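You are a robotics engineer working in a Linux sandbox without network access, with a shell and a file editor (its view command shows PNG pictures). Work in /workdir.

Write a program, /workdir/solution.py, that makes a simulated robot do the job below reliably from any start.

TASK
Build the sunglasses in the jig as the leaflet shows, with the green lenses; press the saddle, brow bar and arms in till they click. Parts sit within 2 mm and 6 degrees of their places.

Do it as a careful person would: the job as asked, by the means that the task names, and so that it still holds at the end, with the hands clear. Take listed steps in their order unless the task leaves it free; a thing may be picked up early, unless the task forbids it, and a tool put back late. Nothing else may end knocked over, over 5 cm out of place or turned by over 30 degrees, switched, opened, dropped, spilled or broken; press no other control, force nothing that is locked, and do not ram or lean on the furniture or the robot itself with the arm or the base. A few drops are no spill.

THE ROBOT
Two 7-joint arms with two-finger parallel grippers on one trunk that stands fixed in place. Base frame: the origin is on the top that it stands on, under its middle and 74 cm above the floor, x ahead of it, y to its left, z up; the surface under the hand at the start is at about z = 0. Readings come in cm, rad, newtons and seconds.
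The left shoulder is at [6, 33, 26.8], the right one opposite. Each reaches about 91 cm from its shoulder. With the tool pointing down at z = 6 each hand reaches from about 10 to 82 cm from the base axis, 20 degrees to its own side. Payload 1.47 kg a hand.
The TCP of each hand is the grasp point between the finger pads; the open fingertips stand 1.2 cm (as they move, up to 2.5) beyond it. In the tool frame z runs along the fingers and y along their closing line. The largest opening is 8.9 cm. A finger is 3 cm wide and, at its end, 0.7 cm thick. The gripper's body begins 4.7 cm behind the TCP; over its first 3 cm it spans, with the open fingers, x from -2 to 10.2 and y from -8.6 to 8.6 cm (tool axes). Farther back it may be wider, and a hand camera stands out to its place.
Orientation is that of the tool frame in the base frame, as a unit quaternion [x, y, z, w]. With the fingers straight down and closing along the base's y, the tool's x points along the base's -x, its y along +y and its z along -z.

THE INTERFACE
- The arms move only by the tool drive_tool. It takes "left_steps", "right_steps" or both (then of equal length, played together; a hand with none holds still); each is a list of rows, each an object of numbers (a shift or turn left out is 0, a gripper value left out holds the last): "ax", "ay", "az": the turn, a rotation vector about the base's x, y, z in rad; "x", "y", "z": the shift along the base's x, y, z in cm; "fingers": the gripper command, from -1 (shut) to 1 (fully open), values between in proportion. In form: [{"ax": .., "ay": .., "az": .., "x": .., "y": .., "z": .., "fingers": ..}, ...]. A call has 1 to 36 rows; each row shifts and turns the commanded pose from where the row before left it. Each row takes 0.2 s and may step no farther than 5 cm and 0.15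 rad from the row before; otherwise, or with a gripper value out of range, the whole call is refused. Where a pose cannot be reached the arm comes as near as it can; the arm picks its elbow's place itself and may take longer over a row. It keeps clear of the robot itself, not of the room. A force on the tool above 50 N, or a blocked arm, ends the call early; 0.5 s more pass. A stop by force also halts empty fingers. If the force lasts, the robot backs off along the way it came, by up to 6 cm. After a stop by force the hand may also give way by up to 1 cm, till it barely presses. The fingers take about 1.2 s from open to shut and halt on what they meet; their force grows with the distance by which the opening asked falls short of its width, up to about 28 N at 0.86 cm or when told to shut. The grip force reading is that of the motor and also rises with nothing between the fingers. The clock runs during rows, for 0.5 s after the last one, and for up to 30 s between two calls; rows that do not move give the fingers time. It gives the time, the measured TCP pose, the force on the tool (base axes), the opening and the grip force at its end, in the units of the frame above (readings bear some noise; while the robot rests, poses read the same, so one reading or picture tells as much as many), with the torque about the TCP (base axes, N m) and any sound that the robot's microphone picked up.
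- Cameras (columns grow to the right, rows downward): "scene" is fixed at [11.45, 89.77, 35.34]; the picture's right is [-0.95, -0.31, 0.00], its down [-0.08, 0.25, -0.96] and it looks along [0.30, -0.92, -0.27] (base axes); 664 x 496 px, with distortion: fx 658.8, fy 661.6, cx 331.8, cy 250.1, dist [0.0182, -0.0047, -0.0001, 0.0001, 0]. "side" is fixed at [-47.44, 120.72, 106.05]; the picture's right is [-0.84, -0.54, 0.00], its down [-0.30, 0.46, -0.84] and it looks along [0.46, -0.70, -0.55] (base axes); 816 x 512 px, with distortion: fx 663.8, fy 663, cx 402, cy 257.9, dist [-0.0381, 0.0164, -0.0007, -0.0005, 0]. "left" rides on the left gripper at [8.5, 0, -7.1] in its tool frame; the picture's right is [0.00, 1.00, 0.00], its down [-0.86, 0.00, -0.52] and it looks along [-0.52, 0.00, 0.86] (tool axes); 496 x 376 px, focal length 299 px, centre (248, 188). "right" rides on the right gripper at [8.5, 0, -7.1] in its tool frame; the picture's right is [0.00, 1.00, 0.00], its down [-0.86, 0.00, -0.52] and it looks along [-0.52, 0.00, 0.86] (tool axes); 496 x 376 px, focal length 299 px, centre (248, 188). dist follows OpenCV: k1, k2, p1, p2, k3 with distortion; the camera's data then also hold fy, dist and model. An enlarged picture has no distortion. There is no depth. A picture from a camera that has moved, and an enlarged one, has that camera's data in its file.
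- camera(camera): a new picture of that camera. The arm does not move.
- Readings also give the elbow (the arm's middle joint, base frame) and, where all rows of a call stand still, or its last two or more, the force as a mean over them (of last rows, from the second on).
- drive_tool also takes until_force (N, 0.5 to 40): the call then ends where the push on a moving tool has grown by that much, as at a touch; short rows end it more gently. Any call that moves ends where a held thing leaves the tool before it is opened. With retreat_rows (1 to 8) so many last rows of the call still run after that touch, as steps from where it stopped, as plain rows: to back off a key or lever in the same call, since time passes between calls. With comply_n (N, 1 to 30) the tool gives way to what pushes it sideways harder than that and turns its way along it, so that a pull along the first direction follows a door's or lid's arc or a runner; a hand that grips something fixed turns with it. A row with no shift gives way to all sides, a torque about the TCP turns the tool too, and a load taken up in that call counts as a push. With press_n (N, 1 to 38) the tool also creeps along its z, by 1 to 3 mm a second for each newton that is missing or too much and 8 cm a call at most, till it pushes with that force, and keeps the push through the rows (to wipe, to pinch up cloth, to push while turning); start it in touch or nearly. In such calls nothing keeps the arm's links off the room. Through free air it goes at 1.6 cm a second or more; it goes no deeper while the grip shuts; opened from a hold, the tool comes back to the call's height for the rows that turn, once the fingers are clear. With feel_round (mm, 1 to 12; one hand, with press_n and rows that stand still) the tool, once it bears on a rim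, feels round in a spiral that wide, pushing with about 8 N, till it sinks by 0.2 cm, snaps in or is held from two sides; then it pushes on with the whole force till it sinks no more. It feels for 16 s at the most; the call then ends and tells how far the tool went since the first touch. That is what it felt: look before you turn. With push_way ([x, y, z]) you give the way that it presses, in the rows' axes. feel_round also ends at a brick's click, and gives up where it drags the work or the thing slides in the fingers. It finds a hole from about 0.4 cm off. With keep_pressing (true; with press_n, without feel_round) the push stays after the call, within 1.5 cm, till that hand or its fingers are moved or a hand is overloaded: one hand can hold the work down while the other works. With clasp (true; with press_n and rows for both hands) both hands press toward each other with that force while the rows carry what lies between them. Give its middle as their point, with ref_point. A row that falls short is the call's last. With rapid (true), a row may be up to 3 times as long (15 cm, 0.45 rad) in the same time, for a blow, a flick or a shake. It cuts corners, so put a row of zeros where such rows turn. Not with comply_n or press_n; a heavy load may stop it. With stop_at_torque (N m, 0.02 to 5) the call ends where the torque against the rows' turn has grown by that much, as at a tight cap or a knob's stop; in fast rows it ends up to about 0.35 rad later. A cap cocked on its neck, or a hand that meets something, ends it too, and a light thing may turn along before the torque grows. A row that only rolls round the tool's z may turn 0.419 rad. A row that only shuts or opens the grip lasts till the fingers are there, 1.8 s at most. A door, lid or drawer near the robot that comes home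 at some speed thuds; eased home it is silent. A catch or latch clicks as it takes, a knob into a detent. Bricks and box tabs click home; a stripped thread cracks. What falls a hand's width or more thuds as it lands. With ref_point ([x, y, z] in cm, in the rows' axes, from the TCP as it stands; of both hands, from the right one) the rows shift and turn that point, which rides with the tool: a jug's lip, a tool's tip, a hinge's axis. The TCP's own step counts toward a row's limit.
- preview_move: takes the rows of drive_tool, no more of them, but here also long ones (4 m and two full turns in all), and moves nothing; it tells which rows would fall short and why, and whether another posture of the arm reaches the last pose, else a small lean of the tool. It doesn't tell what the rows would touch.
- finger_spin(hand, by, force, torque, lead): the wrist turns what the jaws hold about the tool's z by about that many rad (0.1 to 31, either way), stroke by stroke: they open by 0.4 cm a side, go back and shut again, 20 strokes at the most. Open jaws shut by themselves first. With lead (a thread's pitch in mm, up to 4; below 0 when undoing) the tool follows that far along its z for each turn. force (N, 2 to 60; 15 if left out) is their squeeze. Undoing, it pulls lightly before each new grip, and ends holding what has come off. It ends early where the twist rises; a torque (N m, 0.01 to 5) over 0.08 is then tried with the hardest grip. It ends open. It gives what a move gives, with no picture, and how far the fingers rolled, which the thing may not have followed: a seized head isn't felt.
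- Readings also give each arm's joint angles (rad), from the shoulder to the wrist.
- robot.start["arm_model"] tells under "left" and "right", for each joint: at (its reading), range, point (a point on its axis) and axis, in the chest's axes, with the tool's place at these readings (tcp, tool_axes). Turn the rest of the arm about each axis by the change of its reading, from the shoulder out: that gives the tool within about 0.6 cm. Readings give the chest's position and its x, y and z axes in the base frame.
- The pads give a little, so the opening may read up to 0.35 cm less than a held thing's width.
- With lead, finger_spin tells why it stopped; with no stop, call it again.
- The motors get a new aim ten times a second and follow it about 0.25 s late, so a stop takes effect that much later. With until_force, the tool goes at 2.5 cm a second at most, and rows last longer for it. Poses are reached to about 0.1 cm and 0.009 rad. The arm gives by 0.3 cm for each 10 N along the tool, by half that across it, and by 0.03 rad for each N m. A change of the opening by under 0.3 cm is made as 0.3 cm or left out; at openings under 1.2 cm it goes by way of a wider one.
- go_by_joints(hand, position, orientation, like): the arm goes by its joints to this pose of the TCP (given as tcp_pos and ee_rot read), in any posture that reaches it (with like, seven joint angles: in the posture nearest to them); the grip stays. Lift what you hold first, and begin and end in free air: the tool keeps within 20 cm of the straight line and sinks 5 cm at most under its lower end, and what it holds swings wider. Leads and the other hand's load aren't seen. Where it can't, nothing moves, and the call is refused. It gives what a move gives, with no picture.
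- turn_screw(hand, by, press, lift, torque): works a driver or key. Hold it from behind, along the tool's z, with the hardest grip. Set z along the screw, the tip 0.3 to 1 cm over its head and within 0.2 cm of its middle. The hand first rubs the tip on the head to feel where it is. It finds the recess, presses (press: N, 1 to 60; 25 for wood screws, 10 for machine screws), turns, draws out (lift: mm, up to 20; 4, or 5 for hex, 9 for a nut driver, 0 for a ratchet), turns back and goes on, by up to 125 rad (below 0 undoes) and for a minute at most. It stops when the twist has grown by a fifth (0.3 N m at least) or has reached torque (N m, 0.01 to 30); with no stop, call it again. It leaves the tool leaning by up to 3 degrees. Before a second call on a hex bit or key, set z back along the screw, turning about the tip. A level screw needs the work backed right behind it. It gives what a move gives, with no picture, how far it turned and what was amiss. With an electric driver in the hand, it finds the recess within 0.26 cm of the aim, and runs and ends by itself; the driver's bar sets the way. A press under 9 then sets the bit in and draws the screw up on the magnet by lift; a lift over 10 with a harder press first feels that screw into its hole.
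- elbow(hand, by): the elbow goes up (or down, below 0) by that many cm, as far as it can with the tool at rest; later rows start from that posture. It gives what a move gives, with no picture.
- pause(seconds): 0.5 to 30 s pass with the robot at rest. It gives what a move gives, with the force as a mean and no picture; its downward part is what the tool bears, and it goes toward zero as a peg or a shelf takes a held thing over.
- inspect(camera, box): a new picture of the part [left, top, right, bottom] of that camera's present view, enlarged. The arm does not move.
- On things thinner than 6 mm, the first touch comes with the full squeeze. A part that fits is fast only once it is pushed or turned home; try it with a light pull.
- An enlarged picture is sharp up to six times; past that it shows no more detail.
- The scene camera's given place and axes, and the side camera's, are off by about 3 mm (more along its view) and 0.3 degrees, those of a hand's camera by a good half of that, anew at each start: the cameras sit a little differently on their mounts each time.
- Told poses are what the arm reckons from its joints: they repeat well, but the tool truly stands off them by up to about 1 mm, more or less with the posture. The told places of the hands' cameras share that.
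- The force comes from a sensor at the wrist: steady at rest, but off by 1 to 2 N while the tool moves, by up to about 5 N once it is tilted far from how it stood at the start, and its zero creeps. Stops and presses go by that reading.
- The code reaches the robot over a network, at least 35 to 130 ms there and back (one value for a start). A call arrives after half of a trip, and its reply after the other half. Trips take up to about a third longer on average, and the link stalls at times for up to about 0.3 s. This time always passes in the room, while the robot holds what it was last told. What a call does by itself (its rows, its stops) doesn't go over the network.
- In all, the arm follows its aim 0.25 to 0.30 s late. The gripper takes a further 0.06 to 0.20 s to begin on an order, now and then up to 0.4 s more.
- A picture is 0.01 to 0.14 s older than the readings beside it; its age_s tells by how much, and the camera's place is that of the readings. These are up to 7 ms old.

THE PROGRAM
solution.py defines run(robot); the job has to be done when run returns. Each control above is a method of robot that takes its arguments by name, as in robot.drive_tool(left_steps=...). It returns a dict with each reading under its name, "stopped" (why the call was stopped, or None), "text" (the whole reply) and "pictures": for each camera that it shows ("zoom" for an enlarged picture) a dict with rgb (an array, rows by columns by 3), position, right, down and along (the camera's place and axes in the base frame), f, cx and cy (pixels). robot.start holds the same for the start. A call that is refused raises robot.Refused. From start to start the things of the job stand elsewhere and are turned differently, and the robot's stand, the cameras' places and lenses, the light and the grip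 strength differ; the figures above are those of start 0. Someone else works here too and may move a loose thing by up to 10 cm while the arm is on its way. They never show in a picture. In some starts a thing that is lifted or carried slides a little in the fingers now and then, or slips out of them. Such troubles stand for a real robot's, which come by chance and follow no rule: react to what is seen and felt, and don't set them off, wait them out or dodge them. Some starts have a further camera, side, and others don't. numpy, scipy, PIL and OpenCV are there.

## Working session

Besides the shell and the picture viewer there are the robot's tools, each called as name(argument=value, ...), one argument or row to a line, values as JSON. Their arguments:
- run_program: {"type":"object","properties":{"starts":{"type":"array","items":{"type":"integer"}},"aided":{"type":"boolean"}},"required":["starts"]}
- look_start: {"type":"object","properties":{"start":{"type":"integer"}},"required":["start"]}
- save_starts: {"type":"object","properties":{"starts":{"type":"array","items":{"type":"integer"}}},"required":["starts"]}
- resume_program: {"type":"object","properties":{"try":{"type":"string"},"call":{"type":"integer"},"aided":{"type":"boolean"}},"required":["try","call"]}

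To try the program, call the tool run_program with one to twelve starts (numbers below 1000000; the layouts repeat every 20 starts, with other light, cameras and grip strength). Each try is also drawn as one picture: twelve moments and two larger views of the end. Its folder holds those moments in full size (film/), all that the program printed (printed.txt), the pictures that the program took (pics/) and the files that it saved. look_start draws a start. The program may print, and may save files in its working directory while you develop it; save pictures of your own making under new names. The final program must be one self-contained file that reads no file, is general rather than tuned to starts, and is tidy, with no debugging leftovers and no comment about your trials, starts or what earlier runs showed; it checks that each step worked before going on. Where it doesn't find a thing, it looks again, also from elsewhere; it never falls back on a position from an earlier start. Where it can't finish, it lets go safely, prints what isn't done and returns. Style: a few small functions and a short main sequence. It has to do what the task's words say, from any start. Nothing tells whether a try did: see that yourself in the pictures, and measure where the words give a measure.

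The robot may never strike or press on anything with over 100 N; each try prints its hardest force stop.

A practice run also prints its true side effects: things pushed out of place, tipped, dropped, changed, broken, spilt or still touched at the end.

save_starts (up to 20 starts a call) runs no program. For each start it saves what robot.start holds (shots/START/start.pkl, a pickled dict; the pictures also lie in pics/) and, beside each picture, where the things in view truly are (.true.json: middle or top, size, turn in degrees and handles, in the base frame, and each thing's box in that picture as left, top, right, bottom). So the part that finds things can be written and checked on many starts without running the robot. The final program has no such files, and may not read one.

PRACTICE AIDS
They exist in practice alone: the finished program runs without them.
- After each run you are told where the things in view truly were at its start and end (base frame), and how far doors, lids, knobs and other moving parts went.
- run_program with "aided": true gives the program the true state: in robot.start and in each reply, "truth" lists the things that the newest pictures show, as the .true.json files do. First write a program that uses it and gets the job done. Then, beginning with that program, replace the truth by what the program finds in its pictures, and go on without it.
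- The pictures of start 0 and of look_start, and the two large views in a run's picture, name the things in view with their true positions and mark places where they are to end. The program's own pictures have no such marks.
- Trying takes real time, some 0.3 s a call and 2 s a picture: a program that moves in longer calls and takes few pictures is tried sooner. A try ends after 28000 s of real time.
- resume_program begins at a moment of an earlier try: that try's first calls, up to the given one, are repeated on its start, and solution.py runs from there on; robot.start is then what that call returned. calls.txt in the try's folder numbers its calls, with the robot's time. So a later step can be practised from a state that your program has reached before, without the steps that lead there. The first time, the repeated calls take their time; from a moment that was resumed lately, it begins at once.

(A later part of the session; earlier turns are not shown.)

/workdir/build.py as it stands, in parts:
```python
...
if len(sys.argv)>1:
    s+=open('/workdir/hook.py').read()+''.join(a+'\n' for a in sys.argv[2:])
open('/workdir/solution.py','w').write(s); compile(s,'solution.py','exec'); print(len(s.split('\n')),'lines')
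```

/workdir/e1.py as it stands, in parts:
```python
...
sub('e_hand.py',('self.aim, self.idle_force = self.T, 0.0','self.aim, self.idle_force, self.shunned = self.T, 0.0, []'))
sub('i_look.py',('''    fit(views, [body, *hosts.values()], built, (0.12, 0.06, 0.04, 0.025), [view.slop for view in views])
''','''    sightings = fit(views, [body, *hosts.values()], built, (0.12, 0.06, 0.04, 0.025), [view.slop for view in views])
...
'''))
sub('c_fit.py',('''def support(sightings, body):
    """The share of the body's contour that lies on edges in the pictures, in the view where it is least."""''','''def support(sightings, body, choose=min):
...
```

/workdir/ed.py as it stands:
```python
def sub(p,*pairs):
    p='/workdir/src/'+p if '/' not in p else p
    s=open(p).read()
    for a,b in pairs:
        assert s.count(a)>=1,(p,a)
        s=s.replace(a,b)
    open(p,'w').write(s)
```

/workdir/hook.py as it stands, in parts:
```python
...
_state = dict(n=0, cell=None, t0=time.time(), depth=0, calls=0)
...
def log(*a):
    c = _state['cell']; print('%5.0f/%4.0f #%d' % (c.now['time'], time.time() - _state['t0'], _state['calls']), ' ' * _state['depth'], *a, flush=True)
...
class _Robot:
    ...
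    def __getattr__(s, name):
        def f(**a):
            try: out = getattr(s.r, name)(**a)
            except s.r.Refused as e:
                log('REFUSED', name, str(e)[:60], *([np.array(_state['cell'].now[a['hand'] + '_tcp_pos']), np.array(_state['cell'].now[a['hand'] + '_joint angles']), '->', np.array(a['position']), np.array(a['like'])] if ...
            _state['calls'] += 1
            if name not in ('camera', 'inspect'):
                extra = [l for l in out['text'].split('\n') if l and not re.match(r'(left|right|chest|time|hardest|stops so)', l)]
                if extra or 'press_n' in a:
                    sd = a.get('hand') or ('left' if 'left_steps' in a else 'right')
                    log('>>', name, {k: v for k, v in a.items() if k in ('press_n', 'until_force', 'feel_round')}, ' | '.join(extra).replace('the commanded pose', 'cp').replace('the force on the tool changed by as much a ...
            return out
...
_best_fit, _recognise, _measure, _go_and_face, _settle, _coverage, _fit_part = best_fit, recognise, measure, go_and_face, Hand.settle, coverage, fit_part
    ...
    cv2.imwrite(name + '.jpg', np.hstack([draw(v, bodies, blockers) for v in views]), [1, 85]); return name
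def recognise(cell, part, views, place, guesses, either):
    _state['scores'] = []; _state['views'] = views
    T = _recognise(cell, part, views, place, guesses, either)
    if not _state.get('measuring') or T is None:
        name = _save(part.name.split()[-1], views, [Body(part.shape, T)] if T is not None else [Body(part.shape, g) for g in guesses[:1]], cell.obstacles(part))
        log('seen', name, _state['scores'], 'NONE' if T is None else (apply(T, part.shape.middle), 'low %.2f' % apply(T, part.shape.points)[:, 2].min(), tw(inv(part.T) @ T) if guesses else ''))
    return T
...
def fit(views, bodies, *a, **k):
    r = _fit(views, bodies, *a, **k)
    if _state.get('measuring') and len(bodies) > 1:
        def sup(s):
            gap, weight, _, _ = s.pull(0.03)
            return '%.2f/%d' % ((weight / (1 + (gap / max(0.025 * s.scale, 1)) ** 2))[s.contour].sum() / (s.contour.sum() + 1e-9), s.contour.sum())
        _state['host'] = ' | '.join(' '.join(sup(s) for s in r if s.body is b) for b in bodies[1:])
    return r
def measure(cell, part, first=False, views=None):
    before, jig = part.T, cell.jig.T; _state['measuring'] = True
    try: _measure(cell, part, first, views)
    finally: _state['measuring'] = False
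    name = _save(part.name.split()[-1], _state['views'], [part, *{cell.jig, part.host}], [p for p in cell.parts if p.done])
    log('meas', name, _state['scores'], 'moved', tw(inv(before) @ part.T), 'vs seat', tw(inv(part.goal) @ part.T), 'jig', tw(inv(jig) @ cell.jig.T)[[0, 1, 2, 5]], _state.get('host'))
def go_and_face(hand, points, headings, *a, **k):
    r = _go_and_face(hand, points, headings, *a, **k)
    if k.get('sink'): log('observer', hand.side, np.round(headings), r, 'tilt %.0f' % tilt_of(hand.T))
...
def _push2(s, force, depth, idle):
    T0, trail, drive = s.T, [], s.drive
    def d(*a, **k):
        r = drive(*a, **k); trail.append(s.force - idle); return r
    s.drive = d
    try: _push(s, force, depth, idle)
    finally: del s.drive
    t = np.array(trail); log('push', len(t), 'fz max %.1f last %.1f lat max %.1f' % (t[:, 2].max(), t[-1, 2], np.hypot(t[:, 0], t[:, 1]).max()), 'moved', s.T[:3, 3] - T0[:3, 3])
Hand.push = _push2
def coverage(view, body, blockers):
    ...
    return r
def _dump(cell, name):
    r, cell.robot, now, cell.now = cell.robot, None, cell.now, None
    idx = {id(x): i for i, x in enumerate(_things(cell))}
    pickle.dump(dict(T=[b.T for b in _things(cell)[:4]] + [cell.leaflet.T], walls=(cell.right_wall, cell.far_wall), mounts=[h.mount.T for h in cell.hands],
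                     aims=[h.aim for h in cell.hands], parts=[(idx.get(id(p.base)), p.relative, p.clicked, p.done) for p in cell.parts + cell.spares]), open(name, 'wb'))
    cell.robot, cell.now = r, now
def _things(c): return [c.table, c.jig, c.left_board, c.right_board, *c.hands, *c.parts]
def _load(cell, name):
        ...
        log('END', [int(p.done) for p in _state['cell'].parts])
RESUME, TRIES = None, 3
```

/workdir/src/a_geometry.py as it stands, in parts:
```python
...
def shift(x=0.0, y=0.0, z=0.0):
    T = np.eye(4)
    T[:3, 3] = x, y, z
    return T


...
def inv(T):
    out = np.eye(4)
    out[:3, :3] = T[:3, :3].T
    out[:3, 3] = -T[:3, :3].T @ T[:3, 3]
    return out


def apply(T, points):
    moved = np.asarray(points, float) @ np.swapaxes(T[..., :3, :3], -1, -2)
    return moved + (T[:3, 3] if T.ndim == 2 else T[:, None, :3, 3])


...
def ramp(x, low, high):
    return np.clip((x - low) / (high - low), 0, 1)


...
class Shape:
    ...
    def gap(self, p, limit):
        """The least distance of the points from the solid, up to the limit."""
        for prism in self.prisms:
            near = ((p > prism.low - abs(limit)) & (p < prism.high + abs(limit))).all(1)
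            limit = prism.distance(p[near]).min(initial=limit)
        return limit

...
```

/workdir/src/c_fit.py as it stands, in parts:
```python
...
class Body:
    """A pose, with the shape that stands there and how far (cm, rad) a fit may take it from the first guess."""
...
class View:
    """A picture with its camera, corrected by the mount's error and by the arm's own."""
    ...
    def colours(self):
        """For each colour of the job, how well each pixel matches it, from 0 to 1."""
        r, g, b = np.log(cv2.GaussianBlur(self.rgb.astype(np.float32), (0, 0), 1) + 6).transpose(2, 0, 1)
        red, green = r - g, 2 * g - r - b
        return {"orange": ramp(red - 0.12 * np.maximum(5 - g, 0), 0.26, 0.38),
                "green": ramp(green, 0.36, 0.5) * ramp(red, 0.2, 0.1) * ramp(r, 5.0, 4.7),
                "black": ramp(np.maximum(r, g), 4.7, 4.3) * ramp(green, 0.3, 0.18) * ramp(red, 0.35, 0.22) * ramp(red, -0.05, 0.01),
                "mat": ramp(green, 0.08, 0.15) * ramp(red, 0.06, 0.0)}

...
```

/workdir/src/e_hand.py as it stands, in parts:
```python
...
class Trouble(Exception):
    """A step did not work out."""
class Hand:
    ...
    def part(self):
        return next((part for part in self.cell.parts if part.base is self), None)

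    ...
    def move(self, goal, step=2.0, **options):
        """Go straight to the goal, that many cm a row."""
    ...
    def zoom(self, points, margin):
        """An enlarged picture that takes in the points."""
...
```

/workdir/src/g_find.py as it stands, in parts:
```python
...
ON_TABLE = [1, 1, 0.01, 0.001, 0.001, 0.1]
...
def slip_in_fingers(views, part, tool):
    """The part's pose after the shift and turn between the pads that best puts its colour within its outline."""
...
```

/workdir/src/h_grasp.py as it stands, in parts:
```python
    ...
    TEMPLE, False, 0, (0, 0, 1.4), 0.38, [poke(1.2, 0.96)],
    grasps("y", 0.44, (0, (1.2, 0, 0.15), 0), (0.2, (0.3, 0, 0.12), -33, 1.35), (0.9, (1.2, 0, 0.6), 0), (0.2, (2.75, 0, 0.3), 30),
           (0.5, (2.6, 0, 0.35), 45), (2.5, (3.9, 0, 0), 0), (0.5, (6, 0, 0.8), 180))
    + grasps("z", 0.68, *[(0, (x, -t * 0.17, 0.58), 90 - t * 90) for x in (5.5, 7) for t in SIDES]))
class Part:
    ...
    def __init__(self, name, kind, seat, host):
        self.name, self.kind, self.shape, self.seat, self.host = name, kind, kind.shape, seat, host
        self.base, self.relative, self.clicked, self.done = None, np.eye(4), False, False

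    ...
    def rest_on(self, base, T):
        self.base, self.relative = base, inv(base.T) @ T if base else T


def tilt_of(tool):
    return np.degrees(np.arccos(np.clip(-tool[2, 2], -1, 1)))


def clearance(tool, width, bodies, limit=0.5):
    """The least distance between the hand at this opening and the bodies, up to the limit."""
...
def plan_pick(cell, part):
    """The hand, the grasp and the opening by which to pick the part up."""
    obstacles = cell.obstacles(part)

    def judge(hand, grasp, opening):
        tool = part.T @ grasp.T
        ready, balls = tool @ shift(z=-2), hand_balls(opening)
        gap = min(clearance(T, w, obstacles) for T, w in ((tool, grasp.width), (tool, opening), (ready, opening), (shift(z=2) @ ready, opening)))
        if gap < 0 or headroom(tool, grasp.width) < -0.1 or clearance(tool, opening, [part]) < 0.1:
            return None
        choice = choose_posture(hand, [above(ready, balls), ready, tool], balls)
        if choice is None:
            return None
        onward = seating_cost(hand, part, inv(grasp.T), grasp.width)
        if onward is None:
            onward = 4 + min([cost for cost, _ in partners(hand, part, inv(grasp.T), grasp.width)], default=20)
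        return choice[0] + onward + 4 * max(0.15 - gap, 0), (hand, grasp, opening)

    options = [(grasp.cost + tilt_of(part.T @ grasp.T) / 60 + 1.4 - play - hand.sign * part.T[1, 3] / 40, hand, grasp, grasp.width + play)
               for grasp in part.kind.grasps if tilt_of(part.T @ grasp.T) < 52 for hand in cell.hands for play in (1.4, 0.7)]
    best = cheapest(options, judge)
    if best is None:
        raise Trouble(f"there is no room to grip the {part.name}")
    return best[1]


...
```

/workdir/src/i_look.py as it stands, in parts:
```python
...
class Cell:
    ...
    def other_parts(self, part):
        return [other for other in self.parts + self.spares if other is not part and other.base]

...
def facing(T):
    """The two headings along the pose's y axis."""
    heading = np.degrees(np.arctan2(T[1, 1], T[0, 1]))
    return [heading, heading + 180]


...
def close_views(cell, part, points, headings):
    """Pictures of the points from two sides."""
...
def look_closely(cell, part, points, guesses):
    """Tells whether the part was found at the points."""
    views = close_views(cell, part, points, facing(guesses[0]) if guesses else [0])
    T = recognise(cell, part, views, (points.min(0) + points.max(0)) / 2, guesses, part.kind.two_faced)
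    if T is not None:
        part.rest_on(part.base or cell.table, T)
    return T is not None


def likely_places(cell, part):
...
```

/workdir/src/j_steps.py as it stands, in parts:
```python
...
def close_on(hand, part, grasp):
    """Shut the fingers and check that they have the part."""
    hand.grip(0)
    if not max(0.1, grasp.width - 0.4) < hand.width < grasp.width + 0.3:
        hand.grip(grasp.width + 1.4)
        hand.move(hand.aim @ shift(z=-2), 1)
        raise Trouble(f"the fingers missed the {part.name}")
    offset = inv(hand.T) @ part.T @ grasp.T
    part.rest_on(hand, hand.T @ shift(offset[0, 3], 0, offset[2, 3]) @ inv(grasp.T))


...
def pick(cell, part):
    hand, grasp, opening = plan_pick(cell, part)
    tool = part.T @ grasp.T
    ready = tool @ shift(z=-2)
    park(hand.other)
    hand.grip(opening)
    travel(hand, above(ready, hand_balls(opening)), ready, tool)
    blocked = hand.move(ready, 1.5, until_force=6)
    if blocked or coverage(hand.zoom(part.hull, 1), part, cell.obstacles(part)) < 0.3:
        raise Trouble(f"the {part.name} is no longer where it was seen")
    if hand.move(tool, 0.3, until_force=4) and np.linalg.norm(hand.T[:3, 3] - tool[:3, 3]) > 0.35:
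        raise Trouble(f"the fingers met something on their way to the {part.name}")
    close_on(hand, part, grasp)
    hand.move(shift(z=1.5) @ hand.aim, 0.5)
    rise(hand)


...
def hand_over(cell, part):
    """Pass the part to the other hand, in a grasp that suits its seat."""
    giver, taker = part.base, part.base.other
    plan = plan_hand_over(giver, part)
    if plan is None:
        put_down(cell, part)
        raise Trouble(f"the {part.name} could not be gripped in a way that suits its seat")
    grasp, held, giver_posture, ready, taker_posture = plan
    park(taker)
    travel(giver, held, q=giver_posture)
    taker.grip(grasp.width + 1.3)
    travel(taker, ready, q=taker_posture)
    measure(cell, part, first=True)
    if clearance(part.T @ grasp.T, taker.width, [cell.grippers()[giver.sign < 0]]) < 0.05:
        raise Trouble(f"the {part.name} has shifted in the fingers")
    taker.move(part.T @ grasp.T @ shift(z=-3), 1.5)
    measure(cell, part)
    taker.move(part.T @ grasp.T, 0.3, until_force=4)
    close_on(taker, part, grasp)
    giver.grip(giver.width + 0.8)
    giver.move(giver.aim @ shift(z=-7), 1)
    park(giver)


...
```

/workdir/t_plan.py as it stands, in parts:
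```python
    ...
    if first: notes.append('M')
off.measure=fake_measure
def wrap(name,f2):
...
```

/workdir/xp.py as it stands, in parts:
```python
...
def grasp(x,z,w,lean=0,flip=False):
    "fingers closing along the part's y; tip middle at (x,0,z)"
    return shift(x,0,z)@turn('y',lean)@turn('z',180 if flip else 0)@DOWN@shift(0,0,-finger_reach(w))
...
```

```bash
cd /workdir && python - <<'E'
from ed import sub
sub('c_fit.py',
('''        return {"orange": ramp''','''        dark = ramp(np.maximum(r, g), 4.7, 4.3) * ramp(green, 0.3, 0.18) * ramp(red, 0.35, 0.22) * ramp(red, -0.05, 0.01)
        glossy = ramp(green, 0.15, 0.09) * ramp(r - b, 0.38, 0.28)
        return {"orange": ramp'''),
('''"black": ramp(np.maximum(r, g), 4.7, 4.3) * ramp(green, 0.3, 0.18) * ramp(red, 0.35, 0.22) * ramp(red, -0.05, 0.01),''','''"black": np.maximum(dark, 0.6 * glossy),'''))
sub('h_grasp.py',
("(0.2, (2.75, 0, 0.3), 30),\n           (0.5, (2.6, 0, 0.35), 45)","(0.2, (3.1, 0, 0.3), 30),\n           (0.5, (2.9, 0, 0.35), 45)"),
("self.base, self.relative, self.clicked, self.done = None, np.eye(4), False, False","self.base, self.relative, self.clicked, self.done, self.misses = None, np.eye(4), False, False, []"),
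('''    options = [(grasp.cost + tilt_of(part.T @ grasp.T) / 60 + 1.4 - play - hand.sign * part.T[1, 3] / 40, hand, grasp, grasp.width + play)
''','''    def cost(grasp):
        return grasp.cost + tilt_of(part.T @ grasp.T) / 60 + sum(np.allclose(grasp.T[:, 3], missed.T[:, 3]) for missed in part.misses)

    options = [(cost(grasp) + 1.4 - play - hand.sign * part.T[1, 3] / 40, hand, grasp, grasp.width + play)
'''))
sub('i_look.py',
('''    views = close_views(cell, part, points, facing(guesses[0]) if guesses else [0])
''','''    views = close_views(cell, part, points, facing(guesses[0]) if guesses else [0])
    for board in cell.left_board, cell.right_board:
        if board.shape.gap(apply(inv(board.T), points), 3) < 3:
            body = Body(board.shape, board.T, np.multiply(ON_TABLE, 0.1))
            fit(views, [body], cell.parts_in_sight(), (0.15, 0.08, 0.04))
            board.T = body.T
'''.replace("cell.parts_in_sight()","cell.other_parts(None)")),
('''def measure(cell, part, first=False, views=None):
    """Find the part in the fingers or at its seat, together with what it goes into."""
    views = views or [hand.zoom(part.hull, 4 if first else 2) for hand in cell.hands]
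    guesses = [part.T, slip_in_fingers(views, part, part.base.T)] if part.held else [part.T]
    T = recognise(cell, part, views, apply(part.T, part.shape.middle), guesses, first and part.kind.two_faced)
    if T is None:
        raise Trouble(f"the {part.name} is not seen where it should be")
    body, built = Body(part.shape, T, part.leeway / 2), [other''','''def track(cell, part, first=False, views=None):
    """Find the part in the fingers or at its seat; returns the pictures."""
    views = views or [hand.zoom(part.hull, 4 if first else 2) for hand in cell.hands]
    guesses = [part.T, slip_in_fingers(views, part, part.base.T)] if part.held else [part.T]
    T = recognise(cell, part, views, apply(part.T, part.shape.middle), guesses, first and part.kind.two_faced)
    if T is None:
        raise Trouble(f"the {part.name} is not seen where it should be")
    part.rest_on(part.base, T)
    return views


def measure(cell, part, first=False, views=None):
    """Find the part together with what it goes into."""
    views = track(cell, part, first, views)
    body, built = Body(part.shape, part.T, part.leeway / 2), [other'''))
sub('j_steps.py',
('''    measure(cell, part, first=True)
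    if clearance(part.T''','''    track(cell, part, first=True)
    if clearance(part.T'''),
('''1.5)
    measure(cell, part)
    taker.move''','''1.5)
    track(cell, part)
    taker.move'''),
('''        hand.move(hand.aim @ shift(z=-2), 1)
        raise Trouble(f"the fingers missed''','''        hand.move(hand.aim @ shift(z=-2), 1)
        part.misses.append(grasp)
        raise Trouble(f"the fingers missed'''),
('''> 0.35:
        raise Trouble(f"the fingers met''','''> 0.35:
        part.misses.append(grasp)
        raise Trouble(f"the fingers met'''))
s=open('/workdir/hook.py').read()
s=s.replace("trail.append(s.force - idle); return r","trail.append(np.r_[s.force - idle, s.T[:3, 3] - T0[:3, 3]]); return r")
s=s.replace("'moved', s.T[:3, 3] - T0[:3, 3])","'moved', s.T[:3, 3] - T0[:3, 3])\n    if TRAIL and force > 10: print(t)")
s=s.replace("RESUME, TRIES = None, 3","RESUME, TRIES, TRAIL = None, 3, False")
s=s.replace("""    T = _recognise(cell, part, views, place, guesses, either)
""","""    _keep(cell, part, views, 'r%03d' % (_state['n'] + 1), place=place, guesses=guesses, either=either)
    T = _recognise(cell, part, views, place, guesses, either)
""")
s=s.replace("def recognise(cell, part, views, place, guesses, either):","""def _keep(cell, part, views, name, **more):
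    vs = [dict(png=cv2.imencode('.png', v.rgb)[1], f=v.f, centre=v.centre, told=v.told, mount=v.mount.T, hands=[(round(h.width, 1), h.T) for h in cell.hands] if not hasattr(v, 'hs') else v.hs) for v in views]
    _dump(cell, name + '.pkl', views=vs, part=cell.parts.index(part), truth=_state.get('truth'), **more)
_View_init = View.__init__
def _vi(s, *a):
    _View_init(s, *a); s.hs = [(round(h.width, 1), h.T) for h in _state['cell'].hands]
View.__init__ = _vi
def recognise(cell, part, views, place, guesses, either):""")
s=s.replace("def _dump(cell, name):","def _dump(cell, name, **more):").replace("pickle.dump(dict(T=[","pickle.dump(dict(**more, hands=[(h.T, h.joints, h.width) for h in cell.hands], T=[")
s=s.replace("    r, cell.robot, now, cell.now = cell.robot, None, cell.now, None\n","").replace("    cell.robot, cell.now = r, now\n","")
s=s.replace("            _state['calls'] += 1\n","            _state['calls'] += 1\n            if out.get('truth'): _state['truth'] = out['truth']\n")
s=s.replace("    if not _state.get('measuring') or T is None:","    if not _state.get('measuring') or T is None:")
s=s.replace("""    try: _measure(cell, part, first, views)
    finally: _state['measuring'] = False
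""","""    try: _measure(cell, part, first, views)
    except Trouble: log('meas failed', _state['scores'], _state.get('host')); raise
    finally: _state['measuring'] = False
""")
open('/workdir/hook.py','w').write(s)
E
sed -i 's/^off.measure=fake_measure/off.measure=off.track=fake_measure; off.fit=lambda *a:None/' t_plan.py; python t_plan.py 4 16 | cut -c1-600; python build.py dev "$(cat three.txt)" "TRAIL=True"
```

```text
4 front: l g1 o1.4 t0 obs 180(0) t40 M j7 3s | lens: r g6 o1.4 t20 obs 180(0) t40 M j10 2s | lens: r g1 o1.4 t0 obs 180(0) t40 M j9 1s | saddle: l g0 o1.4 t17 obs 96(90) t40 M  j19 1s | bar: l g1 o1.4 t0 obs 180(0) t40 M  j14 1s | arm: r g7 o1.4 t30 obs 276(90) t40 M  j13 1s | arm: r g7 o1.4 t30 obs 264(90) t40 M  j11 1s
16 front: l g12 o1.4 t25 obs 180(0) t40 M j6 4s | lens: l g1 o1.4 t0 obs 180(0) t40 M j13 1s | lens: r g1 o1.4 t0 obs 180(0) t40 M j9 1s | saddle: l g29 o1.4 t9 HO g1 M obs 60(90) t15 M  j17 9s | bar: l g1 o1.4 t0 obs 180(0) t40 M  j11 1s | arm: r g7 o1.4 t30 obs 264(90) t40 M  j12 1s | arm: r g7 o1.4 t30 obs 264(90) t40 M  j15 1s
1738 lines
```

run_program(
  starts=[141,144,155,156],
)

```text
start 141: the program ran to its end; ended at 517 s after 371 calls; force stops 0; side effects: none; picture: runs/040_start141/film.png
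truly, at the start (base frame, cm): frame front middle [31.7, 36.1, 3.1], turned -54.0 degrees; green lens middle [24.4, -18.5, 3.4], turned -97.0 degrees; green lens middle [35.9, -19.8, 3.4], turned -97.0 degrees; nose saddle middle [43.5, 34.8, 1.5], turned -19.0 degrees; brow bar middle [37.7, 26.4, 2.9], turned -100.0 degrees; temple arm middle [31.8, -29.6, 3.2], turned -97.0 degrees; temple arm middle [31.1, -35.7, 3.2], turned -97.0 degrees; yellow lens middle [41.6, -20.5, 3.4], turned -97.0 degrees; yellow lens middle [30.1, -19.1, 3.4], turned -97.0 degrees; left sunglasses parts board middle [37.2, 26.5, 2.1], turned -100.0 degrees; frame jig middle [35.9, 0.5, 2.9], turned -90.0 degrees; right sunglasses parts board middle [32.2, -27.6, 2.1], turned -97.0 degrees; sunglasses leaflet middle [63.0, 11.0, 13.3], turned -89.0 degrees
truly, at the end (base frame, cm): frame front middle [30.5, 0.5, 3.7], turned -90.0 degrees; green lens middle [29.9, -2.9, 4.1], turned -90.0 degrees; green lens middle [30.0, 3.9, 4.1], turned 90.0 degrees; nose saddle middle [30.2, 0.5, 4.2], turned -87.0 degrees; brow bar middle [29.9, 0.5, 5.9], turned -90.0 degrees; temple arm middle [37.2, 7.3, 5.2], turned -90.0 degrees; temple arm middle [37.2, -6.3, 5.2], turned -90.0 degrees; yellow lens middle [30.1, -19.1, 3.4], turned -96.0 degrees; yellow lens middle [41.6, -20.5, 3.4], turned -97.0 degrees; right sunglasses parts board middle [32.1, -27.6, 2.1], turned -96.0 degrees; left sunglasses parts board middle [37.1, 26.5, 2.1], turned -100.0 degrees
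 10.9  -0.01 -0.13 -0.46]
 [-1.6   2.   13.4   0.01 -0.11 -0.55]
 [-0.3   0.6   1.6   0.   -0.1  -0.51]]
  435/ 404 #314  meas d038_arm [0.78] moved [ 0.01 -0.06 -0.07  0.06  0.03  0.66] vs seat [-0.02 -0.    0.09  0.17  0.41  0.27] jig [-0.07 -0.   -0.04  0.2 ] 0.75/291 0.57/205 | 0.77/99 0.53/194
  435/ 404 #314  ===== temple arm state 314
  435/ 404 #314  locate temple arm
  440/ 407 #318   seen d039_arm [0.77] (array([ 31.8 , -29.6 ,   3.12]), 'low 1.72', array([-0.12, -0.04, -0.04, -0.7 , -0.05,  0.09]))
  440/ 407 #318  plan_pick temple arm
  440/ 408 #318    right grasp 7 w0.44 open 1.84 tilt 30
  445/ 411 #322  coverage 0.99 d040_ready
  447/ 412 #323  close_on temple arm
  449/ 413 #324    width 0.43
  451/ 415 #326  carry temple arm
  461/ 423 #330   observer left [-90.  90.] 264 tilt 40
  461/ 425 #332   meas d041_arm [0.81] moved [ 0.04 -0.01  0.03 -0.07  0.28  0.05] vs seat [ 0.06 -0.14  7.    0.01  0.31 -0.16] jig [ 0.06  0.    0.01 -0.01] 0.70/198 0.71/119 | 0.70/102 0.65/135
  461/ 425 #332  insert temple arm
  466/ 430 #336   meas d042_arm [0.66] moved [-0.03 -0.03  0.03  0.09  0.03 -0.01] vs seat [-0.   -0.03  1.36  0.13 -0.15 -0.08] jig [0.   0.01 0.01 0.01] 0.64/197 0.69/130 | 0.67/30 0.74/96
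  468/ 431 #337   settle 0 [-0.   -0.04 -0.01]
  468/ 433 #338   >> drive_tool {'until_force': 3} stopped in row 5 (right hand): FORCE; cp now lies on the row's line, as far along as the tool got [35.11  7.41  8.64] [ 0.3 -0.5 -0.8]
  476/ 443 #346   push 8 fz max 6.4 last 1.0 lat max 0.9 moved [ 0.01 -0.04 -0.57]
  476/ 445 #348   meas d043_arm [0.66] moved [ 0.   -0.01 -0.03  0.11  0.05 -0.08] vs seat [ 0.01 -0.01  0.17  0.37  0.6  -0.06] jig [ 0.01 -0.01  0.01  0.01] 0.65/232 0.65/123 | 0.72/38 0.58/178
  476/ 445 #348   let_go temple arm
  481/ 449 #351  press temple arm
  496/ 457 #358   settle 2 0.03179889789275592
  500/ 460 #363   >> drive_tool {} heard: snap [32.03  6.24  9.12] [-1.5  0.4  6.3]
  501/ 461 #364   push 6 fz max 6.3 last 1.1 lat max 1.4 moved [-0.02 -0.06 -0.48]
[[-0.1   0.1   0.1   0.01  0.   -0.11]
 [-0.2   0.1   0.1   0.   -0.01 -0.32]
 [-0.5   0.2   2.9   0.02 -0.03 -0.37]
 [-0.6   0.4   5.5   0.   -0.07 -0.4 ]
 [-1.4   0.3   6.3  -0.02 -0.06 -0.51]
 [-0.4   0.4   1.1  -0.02 -0.06 -0.48]]
  510/ 467 #369  meas d044_arm [0.7] moved [-0.07 -0.1  -0.17 -1.58 -0.81  0.25] vs seat [-0.06 -0.1  -0.02 -1.41 -0.16  0.2 ] jig [ 0.04 -0.01 -0.01 -0.08] 0.67/241 0.70/174 | 0.74/92 0.63/180
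  517/ 470 #371  END [1, 1, 1, 1, 1, 1, 1]

start 144: the program ran to its end; ended at 502 s after 374 calls; force stops 0; side effects: none; picture: runs/040_start144/film.png
truly, at the start (base frame, cm): frame front middle [26.5, 28.4, 3.1], turned -93.0 degrees; green lens middle [18.8, -22.6, 3.4], turned -90.0 degrees; green lens middle [30.4, -22.6, 3.4], turned -90.0 degrees; nose saddle middle [37.9, 29.8, 1.5], turned 9.0 degrees; brow bar middle [33.9, 28.0, 2.9], turned -93.0 degrees; temple arm middle [27.6, -32.8, 3.2], turned -90.0 degrees; temple arm middle [27.6, -39.0, 3.2], turned -90.0 degrees; yellow lens middle [36.2, -22.6, 3.4], turned -90.0 degrees; sunglasses leaflet middle [56.7, -9.3, 13.3], turned -89.0 degrees; left sunglasses parts board middle [33.4, 28.0, 2.1], turned -93.0 degrees; yellow lens middle [24.6, -22.6, 3.4], turned -90.0 degrees; right sunglasses parts board middle [27.7, -30.8, 2.1], turned -90.0 degrees; frame jig middle [30.9, -4.5, 2.9], turned -90.0 degrees
truly, at the end (base frame, cm): frame front middle [25.5, -4.5, 3.7], turned -90.0 degrees; green lens middle [24.9, -1.1, 4.1], turned 90.0 degrees; green lens middle [25.0, -7.9, 4.1], turned -90.0 degrees; nose saddle middle [25.2, -4.5, 4.2], turned -90.0 degrees; brow bar middle [24.9, -4.5, 5.9], turned -90.0 degrees; temple arm middle [32.2, 2.4, 5.2], turned -90.0 degrees; temple arm middle [32.2, -11.3, 5.2], turned -90.0 degrees; yellow lens middle [24.5, -22.7, 3.4], turned -89.0 degrees; yellow lens middle [36.1, -22.6, 3.4], turned -90.0 degrees; left sunglasses parts board middle [33.3, 28.0, 2.1], turned -92.0 degrees; right sunglasses parts board middle [27.6, -30.8, 2.1], turned -90.0 degrees; frame jig middle [30.9, -4.5, 2.9], turned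 -90.0 degrees; sunglasses leaflet middle [56.7, -9.3, 13.3], turned -89.0 degrees
  3.4   0.01  0.07 -0.42]
 [-2.2  -0.1   6.6   0.06  0.05 -0.45]
 [-2.5   0.5   9.8   0.06  0.16 -0.47]
 [-2.4   0.8  10.1   0.03  0.19 -0.59]
 [-1.4  -0.6   3.5   0.03  0.19 -0.58]]
  427/ 433 #323  meas d038_arm [0.79] moved [-0.04 -0.05 -0.11 -0.81  0.25  0.42] vs seat [-0.02 -0.01  0.04 -0.48  0.35  0.56] jig [-0.01  0.03  0.01  0.  ] 0.67/110 0.76/137 | 0.75/64 0.56/132
  427/ 433 #323  ===== temple arm state 323
  427/ 433 #323  locate temple arm
  432/ 436 #327   seen d039_arm [0.71] (array([ 27.45, -32.8 ,   3.13]), 'low 1.71', array([-0.12, -0.09, -0.04, -1.88, -0.02,  0.22]))
  432/ 436 #327  plan_pick temple arm
  432/ 436 #327    right grasp 7 w0.44 open 1.84 tilt 30
  436/ 438 #331  coverage 0.93 d040_ready
  438/ 439 #332  close_on temple arm
  439/ 441 #333    width 0.43
  442/ 443 #335  carry temple arm
  452/ 451 #339   observer left [-90.  90.] 264 tilt 40
  452/ 453 #341   meas d041_arm [0.81] moved [ 0.11  0.    0.04  0.08 -0.32  0.06] vs seat [ 0.14 -0.07  6.95  0.25 -0.24  0.  ] jig [ 0.01 -0.01  0.01  0.15] 0.70/207 0.70/118 | 0.74/110 0.55/189
  452/ 453 #341  insert temple arm
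  456/ 458 #345   meas d042_arm [0.72] moved [-0.02 -0.03  0.01  0.15  0.12  0.07] vs seat [-0.02 -0.    1.41  0.36 -0.04  0.1 ] jig [-0.01  0.01 -0.01  0.05] 0.68/196 0.66/131 | 0.68/44 0.63/191
  458/ 460 #346   settle 0 [-0.01 -0.03  0.01]
  458/ 462 #347   >> drive_tool {'until_force': 3} stopped in row 6 (right hand): FORCE; cp now lies on the row's line, as far along as the tool got [29.98  2.41  8.05] [0.5 0.4 1.1]
  460/ 464 #349   meas d043_arm [0.69] moved [-0.02  0.02 -0.02  0.03 -0.08 -0.05] vs seat [-0.    0.03  0.12 -0.15 -0.06 -0.01] jig [ 0.01 -0.01 -0.    0.01] 0.71/226 0.65/124 | 0.68/39 0.61/172
  460/ 464 #349   let_go temple arm
  464/ 467 #352  press temple arm
  481/ 474 #361   settle 4 -0.040864258893716254
  484/ 478 #366   >> drive_tool {} heard: snap [26.94  1.28  9.08] [-1.3  0.1  6.3]
  486/ 480 #367   push 6 fz max 6.1 last 0.9 lat max 1.3 moved [ 0.01 -0.06 -0.6 ]
[[ 0.3   0.3  -0.2   0.    0.01 -0.26]
 [ 0.3   0.6  -0.1   0.01  0.01 -0.45]
 [-0.1   0.3   2.3   0.03 -0.04 -0.5 ]
 [-1.    0.2   6.1   0.05 -0.03 -0.52]
 [-1.2   0.5   6.1   0.01 -0.06 -0.61]
 [-0.1   0.4   0.9   0.01 -0.06 -0.6 ]]
  495/ 486 #372  meas d044_arm [0.8] moved [-0.01  0.   -0.09 -0.16  0.43  0.04] vs seat [-0.03 -0.02  0.02 -0.32  0.28 -0.01] jig [ 0.02  0.01 -0.03  0.02] 0.72/269 0.58/201 | 0.72/105 0.61/169
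  502/ 489 #374  END [1, 1, 1, 1, 1, 1, 1]

start 155: the program ran to its end; ended at 533 s after 382 calls; force stops 0; side effects: none; picture: runs/040_start155/film.png
truly, at the start (base frame, cm): frame front middle [30.3, 37.9, 3.1], turned -96.0 degrees; green lens middle [28.1, -15.5, 3.4], turned -86.0 degrees; green lens middle [39.6, -14.7, 3.4], turned -86.0 degrees; nose saddle middle [32.4, 19.6, 0.6], turned 54.0 degrees; brow bar middle [36.0, 34.4, 2.9], turned -93.0 degrees; temple arm middle [37.4, -25.0, 3.2], turned -86.0 degrees; temple arm middle [37.9, -31.2, 3.2], turned -86.0 degrees; yellow lens middle [33.9, -15.1, 3.4], turned -86.0 degrees; yellow lens middle [45.4, -14.3, 3.4], turned -86.0 degrees; left sunglasses parts board middle [35.5, 34.5, 2.1], turned -93.0 degrees; frame jig middle [35.9, 5.5, 2.9], turned -90.0 degrees; right sunglasses parts board middle [37.4, -23.0, 2.1], turned -86.0 degrees; sunglasses leaflet middle [62.9, 5.5, 13.3], turned -90.0 degrees
truly, at the end (base frame, cm): frame front middle [30.5, 5.5, 3.7], turned -90.0 degrees; green lens middle [29.9, 8.9, 4.1], turned 90.0 degrees; green lens middle [29.9, 2.0, 4.1], turned -90.0 degrees; nose saddle middle [30.2, 5.5, 4.2], turned -87.0 degrees; brow bar middle [29.9, 5.5, 5.9], turned -90.0 degrees; temple arm middle [37.2, 12.3, 5.2], turned -90.0 degrees; temple arm middle [37.2, -1.4, 5.2], turned -90.0 degrees; yellow lens middle [33.8, -15.0, 3.4], turned -86.0 degrees; yellow lens middle [45.4, -14.2, 3.4], turned -86.0 degrees; left sunglasses parts board middle [35.5, 34.5, 2.1], turned -93.0 degrees; right sunglasses parts board middle [37.4, -23.0, 2.1], turned -86.0 degrees; frame jig middle [35.9, 5.5, 2.9], turned -90.0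 degrees
.2  -0.1   1.5   0.04  0.05 -0.48]
 [-0.3  -0.2   3.8   0.06  0.09 -0.51]
 [-0.7  -0.1   6.1   0.06  0.08 -0.63]
 [ 0.    0.1   0.8   0.04  0.07 -0.61]]
  460/ 433 #332  meas d040_arm [0.76] moved [ 0.02  0.   -0.1   0.43  0.12  0.05] vs seat [-0.05  0.03  0.03  0.57  0.26  0.01] jig [-0.06 -0.02 -0.06  0.14] 0.73/262 0.56/204 | 0.76/101 0.53/178
  460/ 433 #332  ===== temple arm state 332
  460/ 433 #332  locate temple arm
  464/ 436 #336   seen d041_arm [0.75] (array([ 37.34, -24.95,   3.08]), 'low 1.66', array([-0.13,  0.04, -0.06,  0.81,  0.09, -0.07]))
  464/ 436 #336  plan_pick temple arm
  464/ 436 #336    right grasp 7 w0.44 open 1.84 tilt 30
  469/ 438 #340  coverage 0.99 d042_ready
  471/ 440 #341  close_on temple arm
  472/ 441 #342    width 0.43
  475/ 443 #344  carry temple arm
  485/ 451 #348   observer left [-90.  90.] 264 tilt 40
  485/ 453 #350   meas d043_arm [0.75] moved [ 0.06  0.02  0.08 -0.01  0.29  0.05] vs seat [ 0.09 -0.12  7.03  0.04  0.31 -0.08] jig [0.05 0.02 0.02 0.07] 0.70/215 0.69/136 | 0.71/106 0.56/138
  485/ 453 #350  insert temple arm
  489/ 458 #354   meas d044_arm [0.67] moved [-0.03 -0.03  0.03  0.16  0.23  0.04] vs seat [-0.03  0.02  1.39  0.28 -0.   -0.01] jig [0.   0.   0.01 0.05] 0.66/197 0.68/143 | 0.70/32 0.68/96
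  493/ 460 #357   settle 2 [-0.02  0.03 -0.01]
  493/ 462 #358   >> drive_tool {'until_force': 3} stopped in row 6 (right hand): FORCE; cp now lies on the row's line, as far along as the tool got [35.05 12.4   8.04] [ 0.2 -0.4  1.5]
  495/ 464 #360   meas d045_arm [0.67] moved [-0.02  0.03 -0.03  0.07 -0.03 -0.12] vs seat [-0.01  0.08  0.15 -0.19 -0.2  -0.14] jig [0.01 0.   0.   0.02] 0.68/229 0.64/141 | 0.73/40 0.60/138
  495/ 464 #360   let_go temple arm
  499/ 468 #363  press temple arm
  513/ 474 #368   settle 0 -0.03247641675643109
  517/ 479 #374   >> drive_tool {} heard: snap [32.04 11.26  9.05] [-3.3  2.7 11.7]
  518/ 480 #375   push 7 fz max 11.7 last 1.5 lat max 3.0 moved [ 0.11 -0.07 -0.62]
[[ 0.   -0.1   0.    0.04 -0.05 -0.26]
 [-0.1  -0.2   0.    0.03 -0.03 -0.38]
 [-0.4   0.    2.8   0.05 -0.07 -0.5 ]
 [-1.1   0.4   4.9   0.06 -0.09 -0.52]
 [-0.7   0.8   8.8   0.05 -0.1  -0.55]
 [-2.5   1.6  11.7   0.1  -0.07 -0.66]
 [-0.4   0.3   1.5   0.11 -0.07 -0.62]]
  527/ 486 #380  meas d046_arm [0.71] moved [-0.01 -0.16 -0.17 -1.23  0.09  0.54] vs seat [-0.06 -0.07 -0.03 -1.44 -0.11  0.4 ] jig [ 0.01 -0.01 -0.01 -0.06] 0.71/238 0.69/168 | 0.77/88 0.65/186
  533/ 488 #382  END [1, 1, 1, 1, 1, 1, 1]

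start 156: the program ran to its end; ended at 512 s after 372 calls; force stops 0; side effects: none; picture: runs/040_start156/film.png
truly, at the start (base frame, cm): frame front middle [22.3, 30.9, 3.1], turned 96.0 degrees; green lens middle [17.5, -19.4, 3.4], turned -84.0 degrees; green lens middle [29.0, -18.2, 3.4], turned -84.0 degrees; nose saddle middle [26.9, 14.7, 0.9], turned 18.0 degrees; brow bar middle [28.2, 28.8, 2.9], turned -89.0 degrees; temple arm middle [27.2, -28.6, 3.2], turned -84.0 degrees; temple arm middle [27.8, -34.8, 3.2], turned -84.0 degrees; yellow lens middle [34.8, -17.6, 3.4], turned -84.0 degrees; sunglasses leaflet middle [52.9, 0.5, 13.3], turned -90.0 degrees; yellow lens middle [23.3, -18.8, 3.4], turned -84.0 degrees; right sunglasses parts board middle [27.1, -26.6, 2.1], turned -84.0 degrees; left sunglasses parts board middle [27.7, 28.8, 2.1], turned -89.0 degrees; frame jig middle [25.9, 0.5, 2.9], turned -90.0 degrees
truly, at the end (base frame, cm): frame front middle [20.4, 0.5, 3.7], turned -90.0 degrees; green lens middle [19.9, 3.9, 4.1], turned 90.0 degrees; green lens middle [19.9, -2.9, 4.1], turned -90.0 degrees; nose saddle middle [20.2, 0.5, 4.3], turned -86.0 degrees; brow bar middle [19.9, 0.5, 5.9], turned -90.0 degrees; temple arm middle [27.2, 7.3, 5.2], turned -90.0 degrees; temple arm middle [27.2, -6.4, 5.2], turned -91.0 degrees; yellow lens middle [23.2, -18.8, 3.4], turned -84.0 degrees; yellow lens middle [34.8, -17.6, 3.4], turned -84.0 degrees; left sunglasses parts board middle [27.6, 28.8, 2.1], turned -89.0 degrees; right sunglasses parts board middle [27.1, -26.6, 2.1], turned -84.0 degrees
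-0.1   2.8  -0.01 -0.05 -0.41]
 [-0.5  -0.1   5.4   0.02 -0.06 -0.43]
 [ 0.5   1.6   9.    0.01 -0.06 -0.52]
 [ 0.6   0.3   1.1   0.   -0.04 -0.51]]
  438/ 435 #321  meas d042_arm [0.69] moved [-0.06 -0.17 -0.21 -1.92  0.12  0.1 ] vs seat [-0.04 -0.12 -0.05 -1.99  0.11 -0.07] jig [-0.03 -0.    0.02  0.11] 0.73/102 0.68/139 | 0.71/81 0.56/148
  438/ 435 #321  ===== temple arm state 321
  438/ 435 #321  locate temple arm
  443/ 438 #325   seen d043_arm [0.81] (array([ 27.1 , -28.67,   3.18]), 'low 1.76', array([-0.08,  0.01,  0.03, -0.62,  0.09,  0.09]))
  443/ 438 #325  plan_pick temple arm
  443/ 438 #325    right grasp 7 w0.44 open 1.84 tilt 30
  448/ 441 #329  coverage 0.94 d044_ready
  450/ 442 #330  close_on temple arm
  451/ 443 #331    width 0.44
  454/ 446 #333  carry temple arm
  464/ 454 #337   observer left [-90.  90.] 264 tilt 40
  464/ 456 #339   meas d045_arm [0.75] moved [ 0.05 -0.01 -0.01 -0.01  0.25  0.02] vs seat [ 0.05 -0.03  6.88  0.15  0.33 -0.31] jig [ 0.03  0.01 -0.    0.18] 0.72/203 0.77/119 | 0.61/115 0.58/180
  464/ 456 #339  insert temple arm
  468/ 461 #343   meas d046_arm [0.7] moved [-0.03  0.01  0.02  0.06  0.03  0.07] vs seat [ 0.02  0.01  1.46  0.21 -0.   -0.2 ] jig [-0.02  0.01  0.01  0.08] 0.64/194 0.73/125 | 0.57/45 0.61/188
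  470/ 463 #344   settle 0 [0.02 0.02 0.06]
  470/ 465 #345   >> drive_tool {'until_force': 3} stopped in row 6 (right hand): FORCE; cp now lies on the row's line, as far along as the tool got [25.15  7.31  8.05] [-0.4  0.2  0.2]
  472/ 467 #347   meas d047_arm [0.68] moved [-0.02 -0.    0.01  0.08  0.12 -0.1 ] vs seat [-0.01  0.07  0.18  0.29  0.12 -0.32] jig [ 0.02 -0.    0.01 -0.  ] 0.71/227 0.72/124 | 0.57/47 0.55/173
  472/ 467 #347   let_go temple arm
  477/ 471 #350  press temple arm
  491/ 479 #357   settle 0 0.02645338977686862
  496/ 485 #363   >> drive_tool {} heard: snap [22.04  6.41  9.03] [-1.2  0.9  8.7]
  498/ 486 #364   push 7 fz max 8.9 last 3.4 lat max 0.9 moved [-0.01  0.11 -0.59]
[[ 0.1  -0.2   0.   -0.01  0.03 -0.17]
 [ 0.2   0.   -0.1   0.02  0.03 -0.27]
 [-0.1   0.2   2.3   0.01  0.   -0.45]
 [-0.3  -0.1   5.8   0.01  0.05 -0.48]
 [-0.4  -0.2   7.5   0.02  0.09 -0.51]
 [-0.7   0.5   8.9  -0.01  0.15 -0.62]
 [ 0.1  -0.8   3.4  -0.01  0.11 -0.59]]
  508/ 493 #371  meas d048_arm [0.74] moved [-0.08 -0.07 -0.07  0.79  0.7   0.  ] vs seat [-0.08 -0.01  0.08  1.08  0.8  -0.32] jig [ 0.01  0.01 -0.03  0.03] 0.71/99 0.70/131 | 0.71/29 0.59/58
  512/ 495 #372  END [1, 1, 1, 1, 1, 1, 1]
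```

View /workdir/runs/040_start156/film.png

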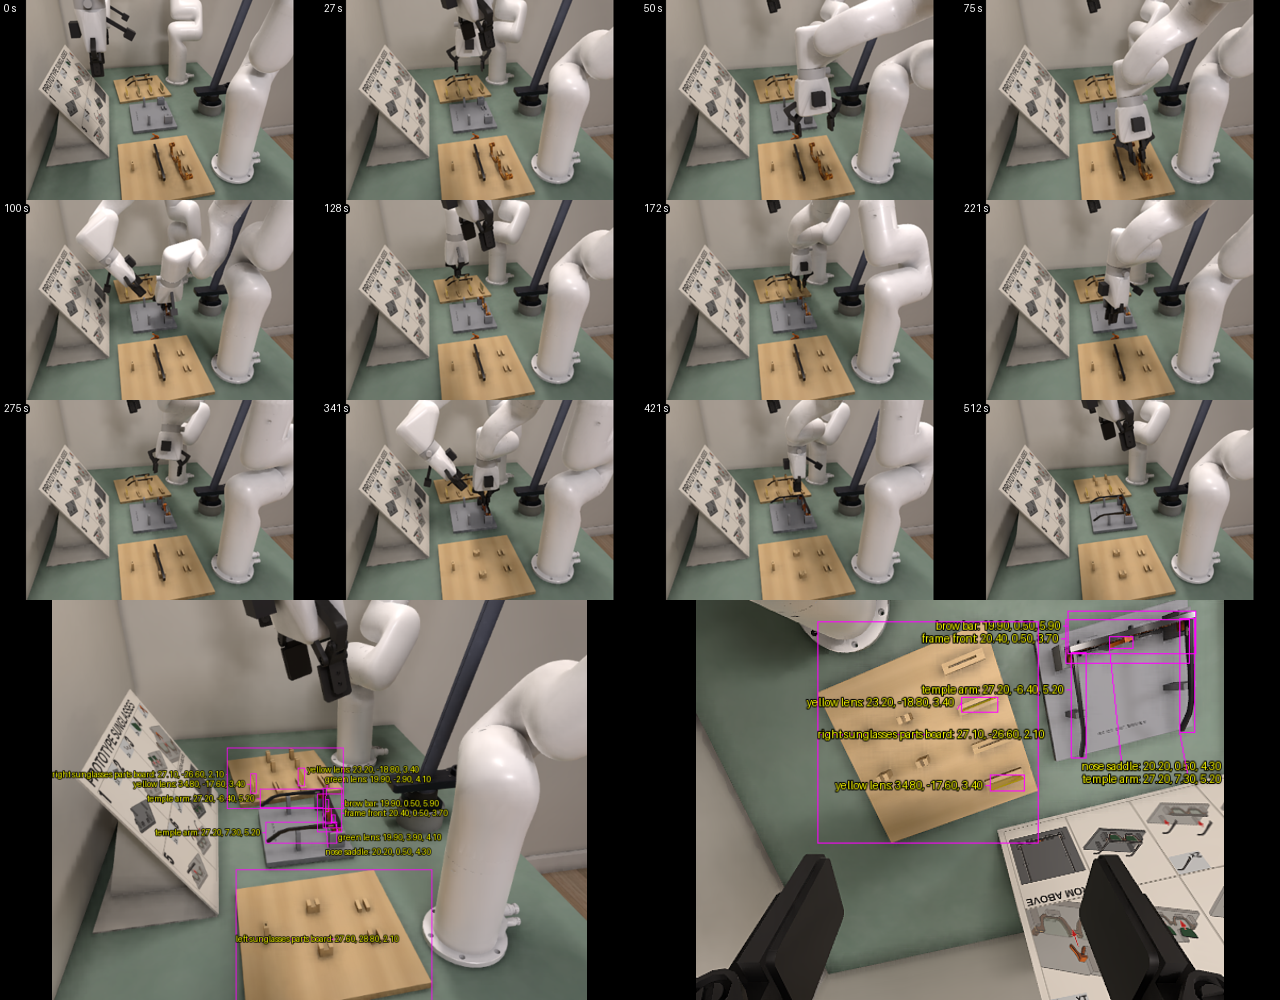

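```bash
cd /workdir && cp -r src src_ok1 && grep -hE "TROUBLE|REFUSED|feel_round|heard" runs/040_*/printed.txt | sed 's/  */ /g' | cut -c1-130; ls v | head -60 | tr '\n' ' '
```

```text
 266/ 262 #190 >> drive_tool {} heard: snap [29.45 0.5 8.22] [ 2.9 -1.7 16.7]
 339/ 329 #246 >> drive_tool {} heard: snap [29.09 0.42 9.12] [0.4 3. 9.1]
 420/ 395 #306 >> drive_tool {} heard: snap [31.9 -7.42 9.13] [-1.8 2.2 13.3]
 500/ 460 #363 >> drive_tool {} heard: snap [32.03 6.24 9.12] [-1.5 0.4 6.3]
 284/ 296 #204 >> drive_tool {} heard: snap [25. -4.23 7.76] [ 1.5 3.2 28. ]
 351/ 369 #262 >> drive_tool {} heard: snap [24.53 -4.52 8.68] [ 5.2 1.1 13.2]
 420/ 427 #317 >> drive_tool {} heard: snap [ 26.93 -12.21 9.04] [-2.1 0.8 10.1]
 484/ 478 #366 >> drive_tool {} heard: snap [26.94 1.28 9.08] [-1.3 0.1 6.3]
 305/ 308 #220 >> drive_tool {} heard: snap [29.69 5.56 8.17] [-4.3 -8.4 29.6]
 373/ 369 #270 >> drive_tool {} heard: snap [29.31 5.47 8.92] [ 1.8 2. 11.5]
 450/ 426 #326 >> drive_tool {} heard: snap [31.99 -2.3 9.06] [-1. 0. 6.7]
 517/ 479 #374 >> drive_tool {} heard: snap [32.04 11.26 9.05] [-3.3 2.7 11.7]
 286/ 300 #197 >> drive_tool {} heard: snap [19.52 0.45 8.22] [ 5. 2.3 21.3]
 357/ 376 #264 >> drive_tool {} heard: snap [18.97 0.42 9.13] [-0.3 2.9 8.3]
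 426/ 428 #313 >> drive_tool {} heard: snap [21.99 -7.49 9.1 ] [0.1 1.6 9.3]
 496/ 485 #363 >> drive_tool {} heard: snap [22.04 6.41 9.03] [-1.2 0.9 8.7]
a.png all_left.png all_right.png all_scene.png b.png cal_019_start21.pkl cal_019_start23.pkl cal_019_start26.pkl cal_020_start42.pkl cal_020_start44.pkl cal_020_start45.pkl cal_020_start47.pkl cal_020_start48.pkl cal_020_start50.pkl cal_020_start51.pkl cal_020_start52.pkl cal_020_start55.pkl cal_020_start56.pkl cal_020_start57.pkl cal_020_start59.pkl f.png f.txt p1.txt p2.txt poses.pkl s.png s.txt w0.png w1.png w12.png w16.png w4.png w7.png 
```

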